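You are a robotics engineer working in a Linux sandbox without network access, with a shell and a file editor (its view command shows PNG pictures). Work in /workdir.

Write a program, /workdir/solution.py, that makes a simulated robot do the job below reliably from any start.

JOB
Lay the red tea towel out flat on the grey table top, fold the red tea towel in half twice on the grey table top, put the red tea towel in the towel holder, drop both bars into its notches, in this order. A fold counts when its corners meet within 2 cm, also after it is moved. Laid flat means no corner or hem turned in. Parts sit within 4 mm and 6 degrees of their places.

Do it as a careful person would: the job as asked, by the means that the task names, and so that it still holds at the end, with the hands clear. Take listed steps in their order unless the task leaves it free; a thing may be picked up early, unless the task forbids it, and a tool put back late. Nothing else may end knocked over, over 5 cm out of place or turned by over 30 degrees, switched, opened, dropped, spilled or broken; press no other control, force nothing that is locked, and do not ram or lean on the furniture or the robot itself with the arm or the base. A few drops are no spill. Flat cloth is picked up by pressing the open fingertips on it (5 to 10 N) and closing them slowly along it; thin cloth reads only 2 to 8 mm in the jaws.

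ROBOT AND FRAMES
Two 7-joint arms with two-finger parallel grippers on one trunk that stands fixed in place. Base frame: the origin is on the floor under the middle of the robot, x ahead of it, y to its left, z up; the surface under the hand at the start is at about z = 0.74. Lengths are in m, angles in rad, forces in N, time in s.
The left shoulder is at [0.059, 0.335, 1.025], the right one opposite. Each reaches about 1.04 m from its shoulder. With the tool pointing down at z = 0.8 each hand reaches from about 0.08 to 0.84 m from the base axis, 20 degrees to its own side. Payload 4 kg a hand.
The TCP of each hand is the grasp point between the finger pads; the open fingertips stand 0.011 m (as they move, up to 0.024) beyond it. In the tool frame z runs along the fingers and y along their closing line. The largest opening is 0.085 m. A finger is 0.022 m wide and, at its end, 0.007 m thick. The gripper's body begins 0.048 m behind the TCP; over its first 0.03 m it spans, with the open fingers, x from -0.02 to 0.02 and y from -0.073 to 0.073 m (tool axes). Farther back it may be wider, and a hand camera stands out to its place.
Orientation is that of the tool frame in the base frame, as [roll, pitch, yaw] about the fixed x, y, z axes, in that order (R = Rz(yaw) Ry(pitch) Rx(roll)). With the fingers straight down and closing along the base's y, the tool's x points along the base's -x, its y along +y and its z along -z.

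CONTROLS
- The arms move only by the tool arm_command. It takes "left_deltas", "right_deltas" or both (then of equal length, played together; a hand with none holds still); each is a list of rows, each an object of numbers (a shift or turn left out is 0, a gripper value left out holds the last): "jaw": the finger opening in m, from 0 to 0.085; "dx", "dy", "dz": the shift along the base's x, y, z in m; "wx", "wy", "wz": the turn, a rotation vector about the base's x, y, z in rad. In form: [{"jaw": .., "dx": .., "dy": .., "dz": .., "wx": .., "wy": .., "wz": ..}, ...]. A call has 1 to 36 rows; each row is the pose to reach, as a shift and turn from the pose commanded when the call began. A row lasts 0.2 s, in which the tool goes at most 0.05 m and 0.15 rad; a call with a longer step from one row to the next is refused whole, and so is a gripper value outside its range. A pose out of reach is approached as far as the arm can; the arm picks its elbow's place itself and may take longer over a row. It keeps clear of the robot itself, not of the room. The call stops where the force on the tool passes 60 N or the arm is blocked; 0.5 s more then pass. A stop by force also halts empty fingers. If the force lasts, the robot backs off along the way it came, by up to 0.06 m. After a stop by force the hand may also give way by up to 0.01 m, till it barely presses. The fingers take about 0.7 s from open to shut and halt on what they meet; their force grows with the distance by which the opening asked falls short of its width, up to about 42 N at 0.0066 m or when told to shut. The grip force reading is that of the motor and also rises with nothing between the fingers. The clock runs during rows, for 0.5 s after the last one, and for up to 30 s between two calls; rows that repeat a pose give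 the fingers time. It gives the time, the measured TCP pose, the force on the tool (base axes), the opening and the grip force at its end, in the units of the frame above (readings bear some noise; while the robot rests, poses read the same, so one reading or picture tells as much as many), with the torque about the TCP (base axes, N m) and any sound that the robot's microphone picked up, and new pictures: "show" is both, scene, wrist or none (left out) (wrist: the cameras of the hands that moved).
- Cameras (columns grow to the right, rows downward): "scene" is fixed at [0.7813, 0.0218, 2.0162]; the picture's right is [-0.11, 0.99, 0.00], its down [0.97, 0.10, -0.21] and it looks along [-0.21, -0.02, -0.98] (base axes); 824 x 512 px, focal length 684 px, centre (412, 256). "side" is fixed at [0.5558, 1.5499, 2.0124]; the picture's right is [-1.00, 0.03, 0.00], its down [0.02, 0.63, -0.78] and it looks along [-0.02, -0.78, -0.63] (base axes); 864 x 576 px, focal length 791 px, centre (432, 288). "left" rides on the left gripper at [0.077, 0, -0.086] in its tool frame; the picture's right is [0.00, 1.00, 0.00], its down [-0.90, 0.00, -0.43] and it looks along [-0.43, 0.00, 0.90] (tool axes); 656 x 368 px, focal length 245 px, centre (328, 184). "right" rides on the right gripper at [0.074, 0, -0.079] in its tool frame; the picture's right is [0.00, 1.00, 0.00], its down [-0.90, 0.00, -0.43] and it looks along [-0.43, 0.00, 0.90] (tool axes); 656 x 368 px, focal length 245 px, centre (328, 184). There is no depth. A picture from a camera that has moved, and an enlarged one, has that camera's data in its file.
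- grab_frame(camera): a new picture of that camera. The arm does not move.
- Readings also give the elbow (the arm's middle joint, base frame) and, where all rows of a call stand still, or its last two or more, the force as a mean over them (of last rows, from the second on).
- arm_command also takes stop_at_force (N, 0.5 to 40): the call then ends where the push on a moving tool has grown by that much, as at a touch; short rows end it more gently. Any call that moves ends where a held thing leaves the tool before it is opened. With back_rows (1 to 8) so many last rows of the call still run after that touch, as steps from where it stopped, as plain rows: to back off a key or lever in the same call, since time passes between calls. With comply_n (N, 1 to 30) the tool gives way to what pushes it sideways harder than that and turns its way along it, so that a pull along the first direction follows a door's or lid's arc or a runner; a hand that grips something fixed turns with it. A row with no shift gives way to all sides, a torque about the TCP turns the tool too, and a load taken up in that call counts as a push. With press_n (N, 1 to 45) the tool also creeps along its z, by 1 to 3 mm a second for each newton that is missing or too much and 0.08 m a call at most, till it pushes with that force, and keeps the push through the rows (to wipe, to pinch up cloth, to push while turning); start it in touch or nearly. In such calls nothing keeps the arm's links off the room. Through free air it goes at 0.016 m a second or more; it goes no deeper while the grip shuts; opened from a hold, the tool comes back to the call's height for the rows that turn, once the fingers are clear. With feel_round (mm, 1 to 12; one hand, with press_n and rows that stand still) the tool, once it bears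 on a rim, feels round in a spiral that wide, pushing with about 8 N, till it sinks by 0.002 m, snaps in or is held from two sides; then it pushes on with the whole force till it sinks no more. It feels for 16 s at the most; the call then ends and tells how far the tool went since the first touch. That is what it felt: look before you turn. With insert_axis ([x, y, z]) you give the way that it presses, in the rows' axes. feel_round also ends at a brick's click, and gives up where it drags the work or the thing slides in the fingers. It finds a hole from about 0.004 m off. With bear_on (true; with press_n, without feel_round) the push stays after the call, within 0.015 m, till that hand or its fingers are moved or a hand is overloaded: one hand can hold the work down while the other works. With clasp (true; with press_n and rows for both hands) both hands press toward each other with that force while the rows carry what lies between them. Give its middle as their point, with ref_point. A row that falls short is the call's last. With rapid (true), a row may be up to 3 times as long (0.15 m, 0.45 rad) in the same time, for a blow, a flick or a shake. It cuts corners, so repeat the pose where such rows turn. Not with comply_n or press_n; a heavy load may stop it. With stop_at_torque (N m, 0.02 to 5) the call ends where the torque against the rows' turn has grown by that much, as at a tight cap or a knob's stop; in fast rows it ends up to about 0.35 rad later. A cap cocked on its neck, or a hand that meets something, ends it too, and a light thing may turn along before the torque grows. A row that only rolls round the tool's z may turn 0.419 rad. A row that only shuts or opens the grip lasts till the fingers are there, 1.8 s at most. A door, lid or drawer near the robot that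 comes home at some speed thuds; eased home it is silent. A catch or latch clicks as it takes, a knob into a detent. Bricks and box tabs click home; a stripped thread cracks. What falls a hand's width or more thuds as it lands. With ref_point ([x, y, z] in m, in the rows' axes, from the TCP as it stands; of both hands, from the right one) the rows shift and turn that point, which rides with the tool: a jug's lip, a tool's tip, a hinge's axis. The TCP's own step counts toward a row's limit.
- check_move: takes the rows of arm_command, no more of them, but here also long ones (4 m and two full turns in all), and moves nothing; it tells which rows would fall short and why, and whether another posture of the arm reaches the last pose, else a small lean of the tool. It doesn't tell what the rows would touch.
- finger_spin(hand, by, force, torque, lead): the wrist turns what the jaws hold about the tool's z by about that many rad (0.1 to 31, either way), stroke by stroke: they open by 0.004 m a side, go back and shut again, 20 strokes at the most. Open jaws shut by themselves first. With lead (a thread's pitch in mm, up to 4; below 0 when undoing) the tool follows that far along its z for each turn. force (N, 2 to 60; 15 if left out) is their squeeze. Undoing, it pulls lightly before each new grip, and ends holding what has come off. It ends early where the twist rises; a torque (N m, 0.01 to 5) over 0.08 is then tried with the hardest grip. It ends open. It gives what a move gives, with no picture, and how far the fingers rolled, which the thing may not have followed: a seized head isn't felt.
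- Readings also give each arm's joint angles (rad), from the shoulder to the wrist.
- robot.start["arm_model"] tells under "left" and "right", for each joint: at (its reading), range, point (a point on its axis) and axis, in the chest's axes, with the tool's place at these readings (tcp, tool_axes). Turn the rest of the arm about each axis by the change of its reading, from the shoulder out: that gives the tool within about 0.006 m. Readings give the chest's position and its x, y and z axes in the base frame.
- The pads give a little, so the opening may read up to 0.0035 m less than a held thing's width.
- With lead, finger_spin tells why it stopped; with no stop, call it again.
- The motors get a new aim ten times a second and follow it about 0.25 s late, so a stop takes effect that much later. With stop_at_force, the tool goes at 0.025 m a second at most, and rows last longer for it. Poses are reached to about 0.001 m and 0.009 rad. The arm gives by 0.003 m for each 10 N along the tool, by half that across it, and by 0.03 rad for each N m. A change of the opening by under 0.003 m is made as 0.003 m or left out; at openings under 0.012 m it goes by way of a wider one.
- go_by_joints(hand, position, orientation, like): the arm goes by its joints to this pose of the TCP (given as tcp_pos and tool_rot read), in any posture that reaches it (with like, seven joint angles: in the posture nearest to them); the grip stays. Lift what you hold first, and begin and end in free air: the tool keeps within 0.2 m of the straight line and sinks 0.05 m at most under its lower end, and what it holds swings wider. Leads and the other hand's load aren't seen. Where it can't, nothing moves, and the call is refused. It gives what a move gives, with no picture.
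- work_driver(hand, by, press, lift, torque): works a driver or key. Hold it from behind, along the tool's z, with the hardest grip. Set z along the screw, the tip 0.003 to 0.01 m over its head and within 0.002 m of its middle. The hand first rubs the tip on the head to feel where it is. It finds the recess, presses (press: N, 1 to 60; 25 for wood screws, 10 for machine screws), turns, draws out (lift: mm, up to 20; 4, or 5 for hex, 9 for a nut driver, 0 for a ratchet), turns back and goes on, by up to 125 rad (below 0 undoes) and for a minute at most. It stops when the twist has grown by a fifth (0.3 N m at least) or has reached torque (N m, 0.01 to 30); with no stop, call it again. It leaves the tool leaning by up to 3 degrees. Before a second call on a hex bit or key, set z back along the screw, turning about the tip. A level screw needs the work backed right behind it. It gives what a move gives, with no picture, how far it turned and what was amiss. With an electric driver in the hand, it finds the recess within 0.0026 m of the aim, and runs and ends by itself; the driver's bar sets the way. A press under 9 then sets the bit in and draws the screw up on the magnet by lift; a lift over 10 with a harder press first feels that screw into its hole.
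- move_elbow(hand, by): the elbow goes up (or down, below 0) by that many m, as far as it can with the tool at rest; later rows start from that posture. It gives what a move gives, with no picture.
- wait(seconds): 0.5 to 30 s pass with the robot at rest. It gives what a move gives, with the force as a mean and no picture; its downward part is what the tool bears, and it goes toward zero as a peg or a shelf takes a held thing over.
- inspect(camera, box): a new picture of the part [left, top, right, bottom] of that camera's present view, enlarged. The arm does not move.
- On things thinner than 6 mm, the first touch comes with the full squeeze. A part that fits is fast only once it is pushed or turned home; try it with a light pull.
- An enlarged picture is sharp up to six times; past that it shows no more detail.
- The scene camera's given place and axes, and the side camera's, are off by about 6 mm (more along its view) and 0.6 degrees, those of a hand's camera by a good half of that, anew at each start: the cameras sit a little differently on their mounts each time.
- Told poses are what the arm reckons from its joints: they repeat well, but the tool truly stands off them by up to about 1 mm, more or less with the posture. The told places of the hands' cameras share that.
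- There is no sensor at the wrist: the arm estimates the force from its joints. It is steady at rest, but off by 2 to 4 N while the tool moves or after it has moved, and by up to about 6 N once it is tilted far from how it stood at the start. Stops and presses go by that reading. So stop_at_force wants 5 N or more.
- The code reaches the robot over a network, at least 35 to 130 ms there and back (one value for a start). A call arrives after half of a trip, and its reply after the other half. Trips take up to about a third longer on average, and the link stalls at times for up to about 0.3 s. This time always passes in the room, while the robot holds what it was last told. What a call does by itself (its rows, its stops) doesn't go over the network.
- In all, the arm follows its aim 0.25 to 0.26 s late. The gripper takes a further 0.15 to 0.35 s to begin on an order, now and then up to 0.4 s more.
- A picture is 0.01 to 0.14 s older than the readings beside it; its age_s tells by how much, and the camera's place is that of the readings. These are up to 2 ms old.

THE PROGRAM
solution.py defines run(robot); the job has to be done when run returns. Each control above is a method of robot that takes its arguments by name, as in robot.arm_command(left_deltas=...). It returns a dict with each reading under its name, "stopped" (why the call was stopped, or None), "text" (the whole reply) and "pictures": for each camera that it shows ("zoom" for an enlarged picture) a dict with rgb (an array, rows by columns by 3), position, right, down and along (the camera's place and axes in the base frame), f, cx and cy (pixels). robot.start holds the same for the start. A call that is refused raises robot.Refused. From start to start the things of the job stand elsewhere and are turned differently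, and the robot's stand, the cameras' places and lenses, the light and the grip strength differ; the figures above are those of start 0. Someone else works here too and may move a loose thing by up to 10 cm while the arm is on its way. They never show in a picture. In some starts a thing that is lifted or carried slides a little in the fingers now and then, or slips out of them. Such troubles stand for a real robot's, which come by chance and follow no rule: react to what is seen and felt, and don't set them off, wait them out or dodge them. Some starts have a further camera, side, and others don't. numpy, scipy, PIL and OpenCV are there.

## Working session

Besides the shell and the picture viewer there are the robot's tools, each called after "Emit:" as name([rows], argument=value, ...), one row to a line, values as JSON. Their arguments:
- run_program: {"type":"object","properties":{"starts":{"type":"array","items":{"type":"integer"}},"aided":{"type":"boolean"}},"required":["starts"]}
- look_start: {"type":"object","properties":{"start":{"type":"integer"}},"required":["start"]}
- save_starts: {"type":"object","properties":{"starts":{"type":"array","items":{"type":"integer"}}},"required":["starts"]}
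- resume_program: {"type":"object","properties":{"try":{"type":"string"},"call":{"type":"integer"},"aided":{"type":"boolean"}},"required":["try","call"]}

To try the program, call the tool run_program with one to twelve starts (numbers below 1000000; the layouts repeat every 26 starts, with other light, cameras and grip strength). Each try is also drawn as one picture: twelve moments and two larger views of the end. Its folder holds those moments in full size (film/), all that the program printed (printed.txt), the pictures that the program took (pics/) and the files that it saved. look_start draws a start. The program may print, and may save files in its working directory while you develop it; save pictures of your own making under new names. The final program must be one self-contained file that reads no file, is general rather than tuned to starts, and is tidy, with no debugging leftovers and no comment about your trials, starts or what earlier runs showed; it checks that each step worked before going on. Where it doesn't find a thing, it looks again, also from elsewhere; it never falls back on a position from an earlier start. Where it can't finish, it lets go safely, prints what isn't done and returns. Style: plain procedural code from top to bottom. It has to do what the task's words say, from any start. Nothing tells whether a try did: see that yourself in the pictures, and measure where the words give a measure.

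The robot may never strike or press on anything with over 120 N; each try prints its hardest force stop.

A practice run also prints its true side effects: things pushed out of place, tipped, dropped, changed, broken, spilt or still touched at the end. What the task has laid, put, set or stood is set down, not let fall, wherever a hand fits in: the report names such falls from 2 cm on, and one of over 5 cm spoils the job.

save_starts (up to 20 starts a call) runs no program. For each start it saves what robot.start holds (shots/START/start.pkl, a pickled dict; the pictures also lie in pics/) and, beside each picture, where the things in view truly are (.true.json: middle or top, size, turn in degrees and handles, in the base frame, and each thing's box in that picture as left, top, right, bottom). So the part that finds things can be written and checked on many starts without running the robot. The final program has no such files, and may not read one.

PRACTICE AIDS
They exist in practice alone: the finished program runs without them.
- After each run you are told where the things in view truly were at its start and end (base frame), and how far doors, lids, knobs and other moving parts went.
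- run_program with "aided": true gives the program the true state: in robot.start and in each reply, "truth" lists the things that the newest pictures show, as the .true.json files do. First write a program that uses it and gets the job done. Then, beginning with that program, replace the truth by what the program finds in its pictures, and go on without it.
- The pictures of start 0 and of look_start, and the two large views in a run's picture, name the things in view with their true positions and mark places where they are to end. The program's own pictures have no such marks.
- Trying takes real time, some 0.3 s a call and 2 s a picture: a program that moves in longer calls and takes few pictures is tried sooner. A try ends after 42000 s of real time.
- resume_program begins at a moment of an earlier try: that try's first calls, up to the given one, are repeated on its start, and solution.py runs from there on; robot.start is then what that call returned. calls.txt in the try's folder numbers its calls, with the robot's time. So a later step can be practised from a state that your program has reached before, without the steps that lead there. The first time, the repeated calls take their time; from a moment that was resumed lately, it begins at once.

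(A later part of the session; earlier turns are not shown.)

```bash
cd /workdir && cat main.py dev.py find.py
```

```text
# ---------------------------------------------------------------- the job

def find_holder():
    """Finds the holder roughly in the first pictures, or else in new ones with the hands moved aside."""
    pics = [S["now"]["pictures"][name] for name in ("scene", "right", "left")]
    for y in (0.45, 0.15, None):
        for pic in pics:
            if (pose := rough_holder(pic, *EVERYWHERE)) is not None:
                return pose
        if y is not None:
            pics = list(look({h: {"tip": at([0.4, SIDE[h] * y], 0.4), "yaw": math.pi} for h in HANDS}).values()) + [grab("scene")]
    raise Trouble("the holder is not found")


def table_edges(pics):
    x, y = S["holder"][:2]
    return np.array([table_edge(pics, (0.12, y + 0.26), (x - 0.1, y + 0.7), 0, 1),
                     table_edge(pics, (x - 0.2, y + 0.55), (x + 0.25, y + 1.0), 1, -1)], float)


def set_zone(near, left, right):
    S["wall"] = left - TABLE[1]
    S["table"] = {"near": near, "front": max(near + 0.035, 0.37), "far": near + TABLE[0], "left": left, "right": right,
                  "middle": max((left + right) / 2, right + LONG / 2 + 0.025)}


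def find_zone(scene):
    """Finds the table's near and left edges and the room that holder and bars leave; an edge counts once two looks agree on it."""
    x, y = S["holder"][:2]
    seen = [table_edges([scene])]
    near, left = np.where(np.isnan(seen[0]), (x - 0.3, y + 0.8), seen[0])
    set_zone(near, left, y + HOLDER[1] / 2)
    edges = np.full(2, np.nan)
    for step in (0.1, 0.03, 0.17, 0.0):
        seen.append(table_edges(survey_pictures(S["table"]["front"] + step)))
        edges = np.where(np.isnan(edges) & (np.abs(seen[-1] - seen[:-1]) < 0.035).any(0), seen[-1], edges)
        log("edges", seen[0], seen[-1])
        if not np.isnan(edges).any():
            break
    else:
        raise Trouble("the table's edges are not found")
    xy = S["holder"][:2] - [0.12, 0.0]
    pic = look({"right": over("right", xy, math.pi, 0.47)})["right"]
    pose = rough_holder(pic, xy - 0.4, xy + 0.4)
    S["holder"] = S["holder"] if pose is None else pose
    ends = [bar[1] + abs(math.sin(bar[2])) * BAR / 2 for bar in rough_bars(pic, xy - 0.4, xy + 0.4)]
    set_zone(*edges, max([p[1] for p in box_corners(S["holder"], HOLDER, 0.0)] + ends))
    log("zone", {k: round(float(v), 3) for k, v in S["table"].items()}, S["holder"], np.array(ends))


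def find_things():
    """Finds the holder, the table's edges and the free room on the table."""
    for _ in range(3):
        try:
            S["holder"] = find_holder()
            find_zone(S["robot"].start["pictures"]["scene"])
            return
        except Retry as why:
            log("again:", str(why)[:70])
            go_home()
    raise Trouble("the table cannot be looked over")


def stow_towel():
    """Lays the towel flat, folds it twice and puts it in the holder; whenever a check fails, it begins again."""
    carried = False
    for attempt in range(P["attempts"]):
        try:
            if carried:
                let_go(["right"])
                fetch_back()
                carried = False
            if attempt:
                recover()
            flat = lay_flat(); log("FLAT")
            length, breadth = flat["length"] / 2, flat["breadth"] / 2
            first_fold(flat); log("FOLD1")
            strip = measure(survey(), 0.004)
            check_shape(strip, flat["length"] + 0.001, breadth, P["slack1"], "first fold")
            middle = second_fold(strip); log("FOLD2")
            down = along(see_holder()[0][2] - math.pi / 2)
            stack = see_stack("right", middle, down); st("stack")
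            check_shape(stack, length, breadth, P["slack2"], "second fold")
            carried = True
            into_holder(stack); log("IN")
            check_in_holder(length, breadth)
            return
        except Retry as why:
            log("AGAIN:", str(why)[:70])
    raise Trouble("the folds did not come right")


def clear_hands():
    """Sets down what a hand still holds, and takes both hands clear of the things."""
    try:
        if "table" in S and any(holds(hand) for hand in HANDS):
            recover()
        move({h: {"tip": at(S[h]["tip"], max(0.25, S[h]["tip"][2] - TOP)), "jaw": 0.06} for h in HANDS})
    except Retry:
        go_home()


def run(robot):
    S.update(robot=robot, arms=robot.start["arm_model"]); begin(robot)
    note(robot.start)
    for hand in HANDS:
        read_hand(hand)
    steps = [(find_things, "finding the things"), (stow_towel, "laying, folding and stowing the towel"), (drop_bars, "dropping the bars into their notches")]
    try:
        while steps:
            steps[0][0]()
            steps.pop(0)
        print("The towel lies folded in the holder, and both bars sit in their notches."); log("BARS")
    except (Trouble, Retry) as why:
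        print("Not done: %s (%s)." % ("; ".join(name for _, name in steps), why)); log("TROUBLE", why)
    clear_hands()
    st("end"); log("gaps", gaps(), truth_of("towel holder"), truth_of("dark wooden bar"))
import time, pickle, os, re
T0=time.time()
START=int(re.search(r'start(\d+)',os.getcwd()).group(1)) if 'start' in os.getcwd() else -1
def log(*a):
    with open('log.txt','a') as f: print(*[np.round(x,3).tolist() if isinstance(x,np.ndarray) else round(x,4) if isinstance(x,float) else x for x in a],file=f)
def begin(robot):
    S['robot']=robot; note(robot.start); S['arms']=robot.start['arm_model']
    for h in HANDS: read_hand(h)
    S['cams']=dict(robot.start.get('pictures') or {}); log(P)
def cam(name):
    if name not in S['cams']:
        S['cams'][name]=note(S['robot'].grab_frame(camera=name))['pictures'][name]
    return S['cams'][name]
def thing(name,key=None):
    return [t for t in S['truth'] if t['name']==name and (key is None or key in t)]
def tc(): return np.array(thing('red tea towel')[0]['own_corners'])
def st(tag):
    n=S['now']; t=thing('red tea towel') if 'truth' in S else None
    log(f"[{tag}] t={n['time_s']} real={time.time()-T0:.0f}", *(f"{h[0]}:{np.round(tip_of(h),3).tolist()} y{math.degrees(S[h]['yaw']):.0f} w={n[h+'_width']} F={n[h+'_contact_force']}" for h in HANDS))
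    if t and tag[0]!='_': log('      ',t[0]['own_corners'],t[0]['lies_open'],t[0]['top_z'], {k:v for k,v in t[0].items() if k not in ('name','centre','corners','top_z','own_corners','lies_open','box')} or '')
NS=[0]
def keep(tag,rgb):
    NS[0]+=1; cv2.imwrite(f'v{NS[0]:02d}_{tag}.jpg',np.clip(rgb,0,255).astype(np.uint8)[...,::-1],[cv2.IMWRITE_JPEG_QUALITY,90])
def zoom(name,c,r,tag=None):
    if name=='side' and 'side' not in S['cams']: name='scene'
    pic=cam(name); u=project(pic,c); k=pic['f']*r/((np.array(c)-pic['position'])@pic['along']); h,w=pic['rgb'].shape[:2]
    b=[max(0,u[0]-k*w/h),max(0,u[1]-k),min(w,u[0]+k*w/h),min(h,u[1]+k)]
    try: p=note(S['robot'].inspect(camera=name,box=[int(x) for x in b]))['pictures']['zoom']
    except Exception as e: log('zoom failed',e); return None
    if tag: keep(tag,p['rgb'])
    return p
def snap(name,tag=None):
    p=note(S['robot'].grab_frame(camera=name))['pictures'][name]
    if tag: keep(tag,p['rgb'])
    return p
def draw(view,tips=(),marks=()):
    im=np.ascontiguousarray(np.clip(view['rgb'],0,255).astype(np.uint8)); im[~view['known']]//=3
    P=lambda p:tuple(int(round(x)) for x in ((np.asarray(p)[:2]-view['low'])/view['cell'])[::-1])
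    for p,f in zip(view['outline'][::2],view['free'][::2]): cv2.circle(im,P(p),0,(0,255,0) if f else (255,0,255))
    for t in tips:
        for e in t['edges']: cv2.line(im,P(t['point']),P(t['point']+0.03*e),(0,0,255),1)
        cv2.putText(im,f"{math.degrees(t['angle']):.0f} b{t['blunt']*1000:.0f} w{t['weave']:.1f}",(min(P(t['point'])[0],im.shape[1]-140),P(t['point'])[1]),0,0.45,(0,255,255) if t['clean'] else (255,255,0),1)
    for m in marks: cv2.circle(im,P(m),4,(0,255,255),1)
    return im
def show(tag,view,tips=(),marks=(),pics=None):
    if view is None: log('no view',tag); return
    if 'truth' in S and thing('red tea towel'): marks=list(marks)+list(tc())
    keep(tag,draw(view,tips,marks))
    if pics: pickle.dump((pics,S.get('truth')),open(f'v{NS[0]:02d}_{tag}.pkl','wb'))
def jaws(h,tag):
    if not P.get('jaws'): return
    p=note(S['robot'].inspect(camera=h,box=[228,150,428,262]))['pictures']['zoom']; keep(tag+h[0],p['rgb'])
P=dict(over=0.0025,tries=14,attempts=3,slack1=0.009,slack2=0.012,slack3=0.02,jaws=0,cap=510)
def jw(h,tag): keep(tag,note(S['robot'].inspect(camera=h,box=[218,126,438,250]))['pictures']['zoom']['rgb'])
def set_table(tb):
    near=tb[0]-0.345; S['wall']=tb[1]-0.499
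    S['table']=dict(right=tb[1]-0.134,near=near,far=tb[0]+0.345,left=tb[1]+0.499,middle=tb[1]+0.183,front=max(near+0.035,0.37))
def gaps():
    if 'truth' not in S or not thing('red tea towel'): return ''
    c=tc(); return np.round([norm(c[i]-c[j]) for i,j in ((0,1),(3,2),(0,3),(1,2),(0,2),(1,3))],3)
def truth_of(name):
    return [(t['centre'],t['yaw'],t.get('tilt')) for t in thing(name,'centre')] if 'truth' in S else ''
def dump(tag,pic):
    pickle.dump((pic,S.get('truth')),open(f'v{NS[0]:02d}_{tag}.pkl','wb'))
def restore(robot,folder,jaws=None):
    import ast
    S['robot']=robot; note(robot.start); S['cams']={}; S['arms']=robot.start.get('arm_model') or pickle.load(open('/workdir/shots/13/start.pkl','rb'))['arm_model']
    for h in HANDS:
        read_hand(h); S[h]['jaw']=0.0 if width(h)<0.012 else None
    lines=open(f'/workdir/runs/{folder}/log.txt').read().split('\n')
    z=[l for l in lines if l.startswith('zone')][0]
    S['table']=ast.literal_eval(z[5:z.index('}')+1]); S['holder']=np.array(ast.literal_eval(z[z.index('}')+2:z.index(']')+1]))
    S['wall']=S['table']['left']-TABLE[1]
    m=[np.array(ast.literal_eval(l[6:l.index(']')+1])) for l in lines if l.startswith('mount')]
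    if m: S['mount']=dict(zip(HANDS,m)); S['calibrated']=True
    with open('log.txt','a') as f:
        print(z,file=f)
        for l in lines:
            if l.startswith('mount'): print(l,file=f)
TR=[]
def trace(rows,options):
    if S['now']['time_s']>P['cap']: P['cap']=1e9; raise Trouble('time cap')
    n=S['now']; TR.append((rows,{k:v for k,v in options.items()},{k:v for k,v in n.items() if k.endswith(('angles','elbow','tcp_pos','tool_rot')) or k=='time_s'}))
    pickle.dump(TR,open('joints.pkl','wb'))
def watch(hand,course):
    low,high=np.transpose(S['arms'][hand]['range']); room=np.minimum(course-low,high-course).min(0); w=wall_gap(hand,course)
    if room.min()<0.05 or w<0.03: log('   watch',hand,'joint',int(room.argmin())+1,float(room.min()),'wall',float(w))
def on_plane(pic, pixels, z):
    px = np.asarray(pixels, float)
    ray = pic["along"] + ((px[..., :1] - pic["cx"]) * pic["right"] + (px[..., 1:] - pic["cy"]) * pic["down"]) / pic["f"]
    return pic["position"] + ray * (z - pic["position"][2]) / ray[..., 2:]
def sides(box,length,breadth,what):
    try: c=corners_of(box); w=box['way']
    except Retry: return
    log('SIDES',what,np.array([length,breadth]),'len l/r',np.array([(c[2]-c[0])@w,(c[3]-c[1])@w])-length,'br behind/ahead',np.array([(c[0]-c[1])@across(w),(c[2]-c[3])@across(w)])-breadth,gaps(),tc() if 'truth' in S and thing('red tea towel') else '')
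BATCH=[0,1,2,3,5,7,8,11,13,14,16,18]
V=BATCH.index(START) if START in BATCH else 0
P.update(off=0.0,over=0.006,down=(0,0,0,1.3)[V%4],curl=((0.044,0.27),(0.038,0.0))[V%2],tipup=(0.033,0.033,0.03)[V%3],curl_lays=((1,),(0,1),(1,))[V//4],carry=(0.02,0.027,0.034)[(V+V//3)%3])
def kin():
    if P.get('fake') or 'truth' not in S or not thing('red tea towel'): return
    c=tc(); k=c[np.argsort(-c[:,2])[:2]] if S['left']['tip'][2]>0.8 else c[np.argsort(np.linalg.norm(c-S['left']['tip'],axis=1))[:4]]
    log('   in tool',((k-tip_of('left'))@tool_pose('left')[1]*1000).round().astype(int).tolist())
def sidelook(tag):
    c=tc().mean(0)
    for yaw,d,h,tilt in ((math.pi,0.07,0.035,1.1),):
        pic=look({'left':[{'tip':at(c[:2]+[0,0.12],0.12),'jaw':0.085},{'tip':at(c[:2]+[-0.03,d],h+0.04),'yaw':yaw,'lean':(0,-tilt)}]})['left']
        z=enlarged('left',pic,c+np.array([[-.03,.02,-.02],[.08,-.06,.03],[-.03,-.06,.03],[.08,.02,-.02]])); keep(tag,z['rgb']); dump(tag,z)
def saved_view(folder):
    import glob
    pics,_=pickle.load(open(sorted(glob.glob(f'/workdir/runs/{folder}/v*_measure.pkl'))[-1],'rb')); return zone_view(pics,0.004)
def snaps(tag,hands=('left',)):
    if P.get('fake') or not P.get('jaws'): return
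    for h in hands:
        p=snap(h,tag+h[0]); dump(tag+h[0],p)
def kpair():
    c=tc(); return c[np.argsort(np.linalg.norm(c-S['right']['tip'],axis=1))[:2]]
def krel(tag,guess):
    if P.get('fake') or 'truth' not in S or not thing('red tea towel'): return
    k=kpair(); log(tag,'K-guess',k[0]-guess,k[1]-guess,'lean',S['right']['lean'])
def curl_left():
    P['curls']=P.get('curls',0)+1; return P['curls']<=len(P['curl_lays'])+1
# ---------------------------------------------------------------- finding the table, the holder and the bars

def ramp(values, zero, one):
    return np.clip((values - zero) / (one - zero), 0.0, 1.0)


def looks_like(rgb, shown):
    """How much each place looks like the table, the holder's pale wood and a bar's dark wood, from 0 to 1."""
    red, yellow, light = tints(rgb, shown)
    return {"table": ramp(np.hypot(red, yellow), 0.13, 0.07) * ramp(np.abs(light), 0.7, 0.45),
            "holder": ramp(yellow, 0.08, 0.42) * ramp(red, 0.8, 0.6),
            "bar": ramp(red, 0.07, 0.19) * ramp(red, 0.95, 0.75) * ramp(light, -0.05, -0.3) * ramp(yellow - 0.5 * red, 0.25, 0.15) * ramp(yellow - 0.3 * red, -0.03, 0.03)}


def table_edge(pics, low, high, axis, sign):
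    """Where between low and high the grey top begins (sign 1) or ends (sign -1) along x (axis 0) or y (axis 1); None if not seen."""
    cell, steps, seen = 0.002, 0.0, 0.0
    for pic in pics:
        rgb, shown = from_above(pic, low, high, 0.0, cell)
        if shown.sum() > 500:
            rgb = cv2.blur(rgb, (7, 1) if axis == 0 else (1, 7))
            grey, plain = looks_like(rgb, shown)["table"] > 0.3, tints(rgb, shown)[0] < 0.4
            tone, grey, plain, shown = (np.moveaxis(a, axis, 0)[::-sign] for a in (np.log(rgb + 6.0), grey, plain, shown))
            shown = ndimage.binary_erosion(shown[:-4] & shown[4:], np.ones((1, 9)))
            change = np.minimum(np.linalg.norm(tone[4:] - tone[:-4], axis=2), 0.15)
            steps, seen = steps + (change * (shown & grey[:-4] & plain[4:])).sum(1), seen + shown.sum(1)
    rows = np.arange(low[axis], high[axis], cell)[::-sign][2:-2]
    step = steps / np.maximum(seen, 100) * np.ones(len(rows))
    sharp = np.flatnonzero(step > max(0.05, 0.7 * step.max()))
    return float(np.mean(rows[sharp[sharp < sharp[0] + 5]])) if len(sharp) else None


def best_match(pic, kind, low, high, height, shape, ring, angles):
    """Candidates (score, x, y, angle), the best first, for a filled rectangle of that kind with a clear ring round it."""
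    cell = 0.004
    if "table" in S:
        low, high = np.maximum(low, [S["table"]["near"] - 0.03, S["wall"] - 0.01]), np.minimum(high, [S["table"]["far"] + 0.01, S["table"]["left"] + 0.02])
    rgb, shown = from_above(pic, low, high, height, cell)
    likeness = looks_like(cv2.GaussianBlur(rgb, (0, 0), 0.5), shown)[kind].astype(np.float32)
    field = np.where(shown, likeness - 0.5, 0.0).astype(np.float32)
    reach = np.arange(-(k := int(norm(shape) / 2 / cell) + 8), k + 1) * cell
    x, y = np.meshgrid(reach, reach, indexing="ij")
    scores = []
    for angle in angles:
        out = np.maximum(np.abs(x * math.cos(angle) + y * math.sin(angle)) - shape[0] / 2, np.abs(y * math.cos(angle) - x * math.sin(angle)) - shape[1] / 2)
        inside, outside = (out < 0) & (out > -0.012), (out > 0.004) & (out < 0.004 + ring)
        scores.append(cv2.filter2D(field, -1, (inside / inside.sum() - outside / outside.sum()).astype(np.float32), borderType=cv2.BORDER_CONSTANT))
    score, turned = np.max(scores, 0), np.argmax(scores, 0)
    peaks = np.argwhere((score == ndimage.maximum_filter(score, 7)) & (score > 0.3))
    return sorted(((score[i, j], low[0] + i * cell, low[1] + j * cell, angles[turned[i, j]]) for i, j in peaks), reverse=True)


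def placed(pose, points):
    """Points given in a thing's own axes, in the base frame."""
    return pose[:2] + np.outer(points[:, 0], along(pose[2])) + np.outer(points[:, 1], across(along(pose[2])))


def fit_edges(pic, kind, pose, model):
    """Refines a pose (x, y, angle, height of the foot) by edge points (u, v, top, bottom, outward u, outward v); None if they don't fit."""
    pose, model, eye = np.array(pose, float), np.array(model, float), np.array(pic["position"])
    rgb, shown = from_above(pic, pose[:2] - 0.3, pose[:2] + 0.3, 0.0, 0.004)
    for reach in (0.021, 0.006, 0.003):
        steps = np.arange(-reach - 0.003, reach + 0.0031, 0.00025)
        points, normals = placed(pose, model), placed(np.r_[0.0, 0.0, pose[2]], model[:, 4:])
        z = TOP + np.where(np.sum((eye[:2] - points) * normals, 1) < 0, model[:, 2], model[:, 3])
        xy = points[:, None] + steps[:, None] * normals[:, None]
        colours, free = sample(pic, np.dstack([xy, np.broadcast_to(z[:, None] + pose[3], xy.shape[:2])]))
        like = looks_like(np.vstack([colours.reshape(-1, 3), rgb[shown]]), np.r_[np.zeros(free.size, bool), np.ones(shown.sum(), bool)])
        like = like[kind][:free.size].reshape(free.shape)
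        slope = np.abs(ndimage.gaussian_filter1d(colours[..., 0] - colours[..., 2], 3, axis=1, order=1, mode="nearest"))
        edge = (slope / (np.median(slope.max(1)) + 1e-6))[:, 12:-12] * ramp(like[:, :-24] - like[:, 24:], 0.1, 0.4)
        edge *= free[:, :-24] & free[:, 24:]
        good = edge.max(1) > 0.35
        if min(np.sum(good & (model[:, 4:] @ side > 0.5)) for side in ((1, 0), (-1, 0), (0, 1), (0, -1))) < 3:
            return None
        rays = ((points + steps[12:-12][edge.argmax(1)][:, None] * normals - eye[:2]) / (eye[2] - z - pose[3])[:, None])[good]

        def misfit(p):
            return np.sum((eye[:2] + rays * (eye[2] - z[good] - p[3])[:, None] - placed(p, model[good])) * normals[good], 1)

        fit = optimize.least_squares(misfit, pose, loss="soft_l1" if reach > 0.01 else "cauchy", f_scale=0.0006)
        pose = fit.x
    S["fit"] = (kind, int(good.sum()), len(good), round(float(np.median(np.abs(fit.fun))), 5))
    return pose if np.median(np.abs(fit.fun)) < 0.0012 and good.mean() > 0.35 else None


def rough_holder(pic, low, high):
    """The holder's pose (x, y, angle of its short sides, 0), or None."""
    found = best_match(pic, "holder", low, high, RIM, HOLDER, 0.016, np.radians(np.arange(-45, 46, 3)))
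    return np.r_[found[0][1:], 0.0] if found else None


def exact_holder(pic, pose):
    clear = [v for v in np.linspace(-0.156, 0.156, 53) if abs(abs(v) - NOTCH_AT - 0.003) > 0.032]
    model = [(s * HOLDER[0] / 2, v, RIM, 0.0, s, 0) for s in (-1, 1) for v in clear]
    model += [(u, s * HOLDER[1] / 2, RIM, 0.0, 0, s) for s in (-1, 1) for u in np.linspace(-0.11, 0.11, 25)]
    return fit_edges(pic, "holder", pose, model)


def rough_bars(pic, low, high):
    """The poses (x, y, angle, height of the foot) of the bars that the picture shows, the plainest first."""
    found, bars, eye = [], [], np.array(pic["position"])
    for foot in (0.0, 0.02, NOTCH_FLOOR - 0.004, 0.055):
        matches = best_match(pic, "bar", low, high, foot + CAP / 2, (BAR, SHAFT), 0.008, np.radians(np.arange(-88, 91, 2)))
        found += [(*match, foot) for match in matches]

    def differ(a, b):
        sight = [(p[:2] - eye[:2]) * (eye[2] - TOP) / (eye[2] - TOP - p[3]) for p in (a, b)]
        return abs((sight[0] - sight[1]) @ across(along(b[2]))) > 0.02 or abs(wrap(a[2] - b[2], math.pi)) > 0.4

    for score, *pose in sorted(found, reverse=True):
        if score > 0.42 and all(differ(np.array(pose), bar) for bar in bars):
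            bars.append(np.array(pose))
    return bars[:2]


def exact_bar(pic, pose):
    model = [(u, s * SHAFT / 2, (CAP + SHAFT) / 2, (CAP - SHAFT) / 2, 0, s) for s in (-1, 1) for u in np.linspace(-0.105, 0.105, 12)]
    model += [(s * BAR / 2, v, CAP - 0.001, 0.001, s, 0) for s in (-1, 1) for v in np.linspace(-0.007, 0.007, 10)]
    return fit_edges(pic, "bar", pose, model)
```

```bash
cd /workdir && cat bars.py
```

```text
# ---------------------------------------------------------------- the bars

def box_corners(pose, size, height):
    """The corners of a level rectangle round a pose."""
    return [at(p, height) for p in placed(pose, np.array([[-1, -1], [-1, 1], [1, 1], [1, -1]]) * size / 2)]


def see_holder():
    """Measures the holder from above with the right hand's camera; gives its pose and the enlarged picture."""
    for tries in range(5):
        guess = S["holder"]
        jaw = 0.0 if holds("right") else 0.085
        pic = look({"right": {**over("right", guess[:2], math.pi, 0.44 + 0.02 * tries, 0.22), "jaw": jaw}})["right"]
        pose = rough_holder(pic, guess[:2] - 0.35, guess[:2] + 0.35)
        if pose is not None and norm(pose[:2] - guess[:2]) < 0.025:
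            pic = enlarged("right", pic, box_corners(pose, HOLDER + (0.13, 0.08), RIM))
            exact = exact_holder(pic, pose)
            keep("holder", pic["rgb"]); dump("holder", pic); log("holder", pose, exact is not None and exact.round(4).tolist(), S.get("fit"), truth_of("towel holder"))
            if exact is not None:
                S["holder"] = np.r_[exact[:3], 0.0]
                return S["holder"], pic
        elif pose is None:
            pose = rough_holder(grab("scene"), *EVERYWHERE)
        S["holder"] = guess if pose is None else pose
    raise Trouble("the holder is not found")


def notch_line(holder, side):
    """The pose of a bar that sits in the holder's left (side 1) or right (side -1) pair of notches."""
    return np.r_[holder[:2] + side * NOTCH_AT * across(along(holder[2])), holder[2], NOTCH_FLOOR - (CAP - SHAFT) / 2]


def lies_on(bar, line):
    return norm(bar[:2] - line[:2]) < 0.05 and abs((bar[:2] - line[:2]) @ across(along(line[2]))) < 0.015 and abs(wrap(bar[2] - line[2], math.pi)) < 0.1


def shows_bar(pic, line):
    """Whether the picture shows a bar's dark wood along most of the line."""
    low, cell = line[:2] - 0.2, 0.002
    likeness = looks_like(*from_above(pic, low, low + 0.4, line[3] + (CAP + SHAFT) / 2, cell))["bar"]
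    spots = placed(line, np.outer(np.linspace(-0.13, 0.13, 53), [1.0, 0.0]))
    return ndimage.map_coordinates(likeness, ((spots - low) / cell).T, order=1).mean() > 0.3


def sits(bar, line):
    """Whether a measured bar lies where a seated one does."""
    if bar is None:
        return False
    off = np.r_[(bar - line)[:2] @ turn([0, 0, line[2]])[:2, :2], wrap(bar[2] - line[2], math.pi), bar[3] - line[3]]
    log("seated?", off.round(4).tolist(), S.get("fit"))
    return bool(np.all(np.abs(off) < [0.003, 0.004, 0.025, 0.005]))


def loose_bars(holder, taken):
    """Yields rough poses of bars that are not in their notches, looking in one place after the other."""
    for offset in ((-0.2, 0.0), (0.0, 0.0), None, (-0.1, 0.25), (0.2, 0.0)):
        if offset is None:
            bars = rough_bars(grab("scene"), *EVERYWHERE)
        else:
            xy = holder[:2] + offset
            bars = rough_bars(look({"right": {**over("right", xy, math.pi, 0.4), "jaw": 0.05}})["right"], xy - 0.35, xy + 0.35)
        log("bars at", offset, [b.round(3).tolist() for b in bars])
        yield from (bar for bar in sorted(bars, key=lambda b: (b[3] < 0.03, b[0])) if not any(lies_on(bar, line) for line in taken))


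def see_bar(guess):
    """Measures a bar from close above; None if it is not there."""
    for _ in range(3):
        yaw = math.pi + wrap(guess[2] + math.pi / 2, math.pi)
        pic = look({"right": {**over("right", guess[:2], yaw, guess[3] + 0.24, 0.1), "jaw": 0.05}})["right"]
        bars = rough_bars(pic, guess[:2] - 0.28, guess[:2] + 0.28)
        bar = min(bars, key=lambda b: norm(b[:2] - guess[:2]) + 2 * abs((b[:2] - guess[:2]) @ across(along(guess[2]))), default=None)
        if bar is None:
            return None
        if norm(bar[:2] - guess[:2]) < 0.025:
            pic = enlarged("right", pic, box_corners(bar, np.array([BAR + 0.07, 0.12]), bar[3]))
            exact = exact_bar(pic, bar)
            keep("bar", pic["rgb"]); dump("bar", pic); log("bar", bar, exact is not None and exact.round(4).tolist(), S.get("fit"), truth_of("dark wooden bar"))
            if exact is not None:
                return np.r_[exact[:3], exact[3] if exact[3] > 0.006 else 0.0]
        guess = bar
    return None


def bar_grip(pose, yaw, offset, pitch, lift=0.0):
    """The hand's goal on a bar's shaft, so far from its middle and leaning along it by pitch."""
    tip = at(pose[:2] + offset * along(yaw), pose[3] + CAP / 2 + lift) + (0.008 - 0.008 * abs(pitch)) * tool_axes(yaw, pitch * along(yaw))[:, 2]
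    return {"tip": tip, "yaw": yaw, "lean": pitch * along(yaw)}


def plan_grip(bar, line, holder):
    """Yaws at the bar and at its notches, offset and pitch with which the arm reaches both and the fingers clear the prongs."""
    prongs = placed(holder, np.array([(u * HOLDER[0] / 2, v * NOTCH_AT + w) for u in (-1, 1) for v in (-1, 1) for w in (-0.02, 0.0, 0.02)]))
    plans = []
    for yaws in ((wrap(bar[2], math.pi) + i * math.pi, line[2] + j * math.pi) for i in range(3) for j in range(3)):
        for offset in np.linspace(-0.06, 0.06, 13):
            near = np.abs((prongs - bar[:2] - offset * along(yaws[0])) @ np.array([along(yaws[0]), across(along(yaws[0]))]).T)
            touches = np.any((near[:, 0] < 0.026) & (near[:, 1] < 0.054))
            for pitch in np.linspace(-0.5, 0.5, 11):
                plans.append((abs(offset) * 8 + abs(pitch) + touches + 0.05 * abs(yaws[0] - yaws[1]) + 0.1 * abs(yaws[1] - math.pi), *yaws, offset, pitch))
    for _, first, second, offset, pitch in sorted(plans):
        goals = [bar_grip(pose, yaw, offset, pitch, lift) for pose, yaw in ((bar, first), (line, second)) for lift in (0.0, 0.08)]
        spans = [posture("right", g["tip"], tool_axes(g["yaw"], g["lean"])) for g in goals]
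        if all(0.277 < s < 0.71 and b < 1.88 for s, b in spans) and all(yaw_room("right", g["tip"], g["yaw"]) > 0.3 for g in goals):
            return first, second, offset, pitch
    raise Retry("a bar is out of reach")


def lower(goal):
    """Lowers the right hand gently to its goal; gives by how much something keeps it higher."""
    move({"right": goal}, speed=0.02, stop_at_force=6)
    return tip_of("right")[2] - goal["tip"][2]


def check_bar_held():
    if not SHAFT - 0.005 < width("right") < SHAFT + 0.002:
        raise Retry("the bar is not in the hand")


def rise(height):
    move({"right": {"tip": at(S["right"]["tip"], max(height, S["right"]["tip"][2] - TOP))}})


def set_bar(bar, side):
    """Takes a bar and lowers it into a pair of notches, shifting it lengthwise if an end cap lands on the prongs."""
    line = notch_line(S["holder"], side)
    first, second, offset, pitch = plan_grip(bar, line, S["holder"])
    log("plan", first, second, offset, pitch)
    move({"right": [{**bar_grip(bar, first, offset, pitch, 0.09), "jaw": 0.026}, bar_grip(bar, first, offset, pitch, 0.025)]})
    if lower(bar_grip(bar, first, offset, pitch)) > 0.005:
        raise Retry("the fingers met something beside the bar")
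    move({"right": [{"jaw": 0.0}, {}, {}, {}]})
    check_bar_held()
    carry = CARRY - line[3]
    move({"right": [bar_grip(bar, first, offset, pitch, max(0.01, CARRY - bar[3])), bar_grip(line, second, offset, pitch, carry)]}, speed=0.12)
    check_bar_held()
    line = notch_line(see_holder()[0], side)
    second += wrap(line[2] - second, math.pi)
    move({"right": [bar_grip(line, second, offset, pitch, carry), bar_grip(line, second, offset, pitch, 0.032)]}, speed=0.12)
    check_bar_held()
    heights = []
    for shift in (0.0, 0.003, -0.003, 0.006, -0.006, 0.01, -0.01, 0.0):
        goal = bar_grip(line, second, offset + shift, pitch)
        if heights:
            move({"right": [{"tip": S["right"]["tip"] + 0.005 * UP}, {"tip": goal["tip"] + (heights[-1] + 0.005) * UP}]})
        heights.append(lower(goal)); log("shift", shift, "high", heights[-1])
        if heights[-1] < max(0.007, heights[0] - 0.006):
            return


def drop_bars():
    """Goes on until the pictures show a bar seated in each pair of notches."""
    for _ in range(8):
        try:
            holder, pic = see_holder()
            lines = {side: notch_line(holder, side) for side in (-1, 1)}
            taken = [side for side, line in lines.items() if shows_bar(pic, line)]
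            seated = [side for side, line in lines.items() if len(taken) == 2 and (sits(exact_bar(pic, line), line) or sits(see_bar(line), line))]
            log("seated", seated, "taken", taken)
            if len(seated) == 2:
                return
            side = next(s for s in lines if s not in (seated if len(taken) == 2 else taken))
            others = [lines[s] for s in taken if s != side]
            guesses = [lines[side]] if side in taken else loose_bars(holder, others)
            bar = next((b for b in map(see_bar, guesses) if b is not None and not any(lies_on(b, line) for line in others)), None)
            if bar is None:
                raise Retry("no loose bar is seen")
            set_bar(bar, side)
        except (Retry, Trouble) as why:
            log("again:", str(why)[:70])
            if holds("right"):
                lower({"tip": at(S["right"]["tip"], 0.003)})
        move({"right": [{"jaw": 0.026}, {}, {}, {}]})
        rise(0.14)
    raise Trouble("the bars are not both in their notches")
```

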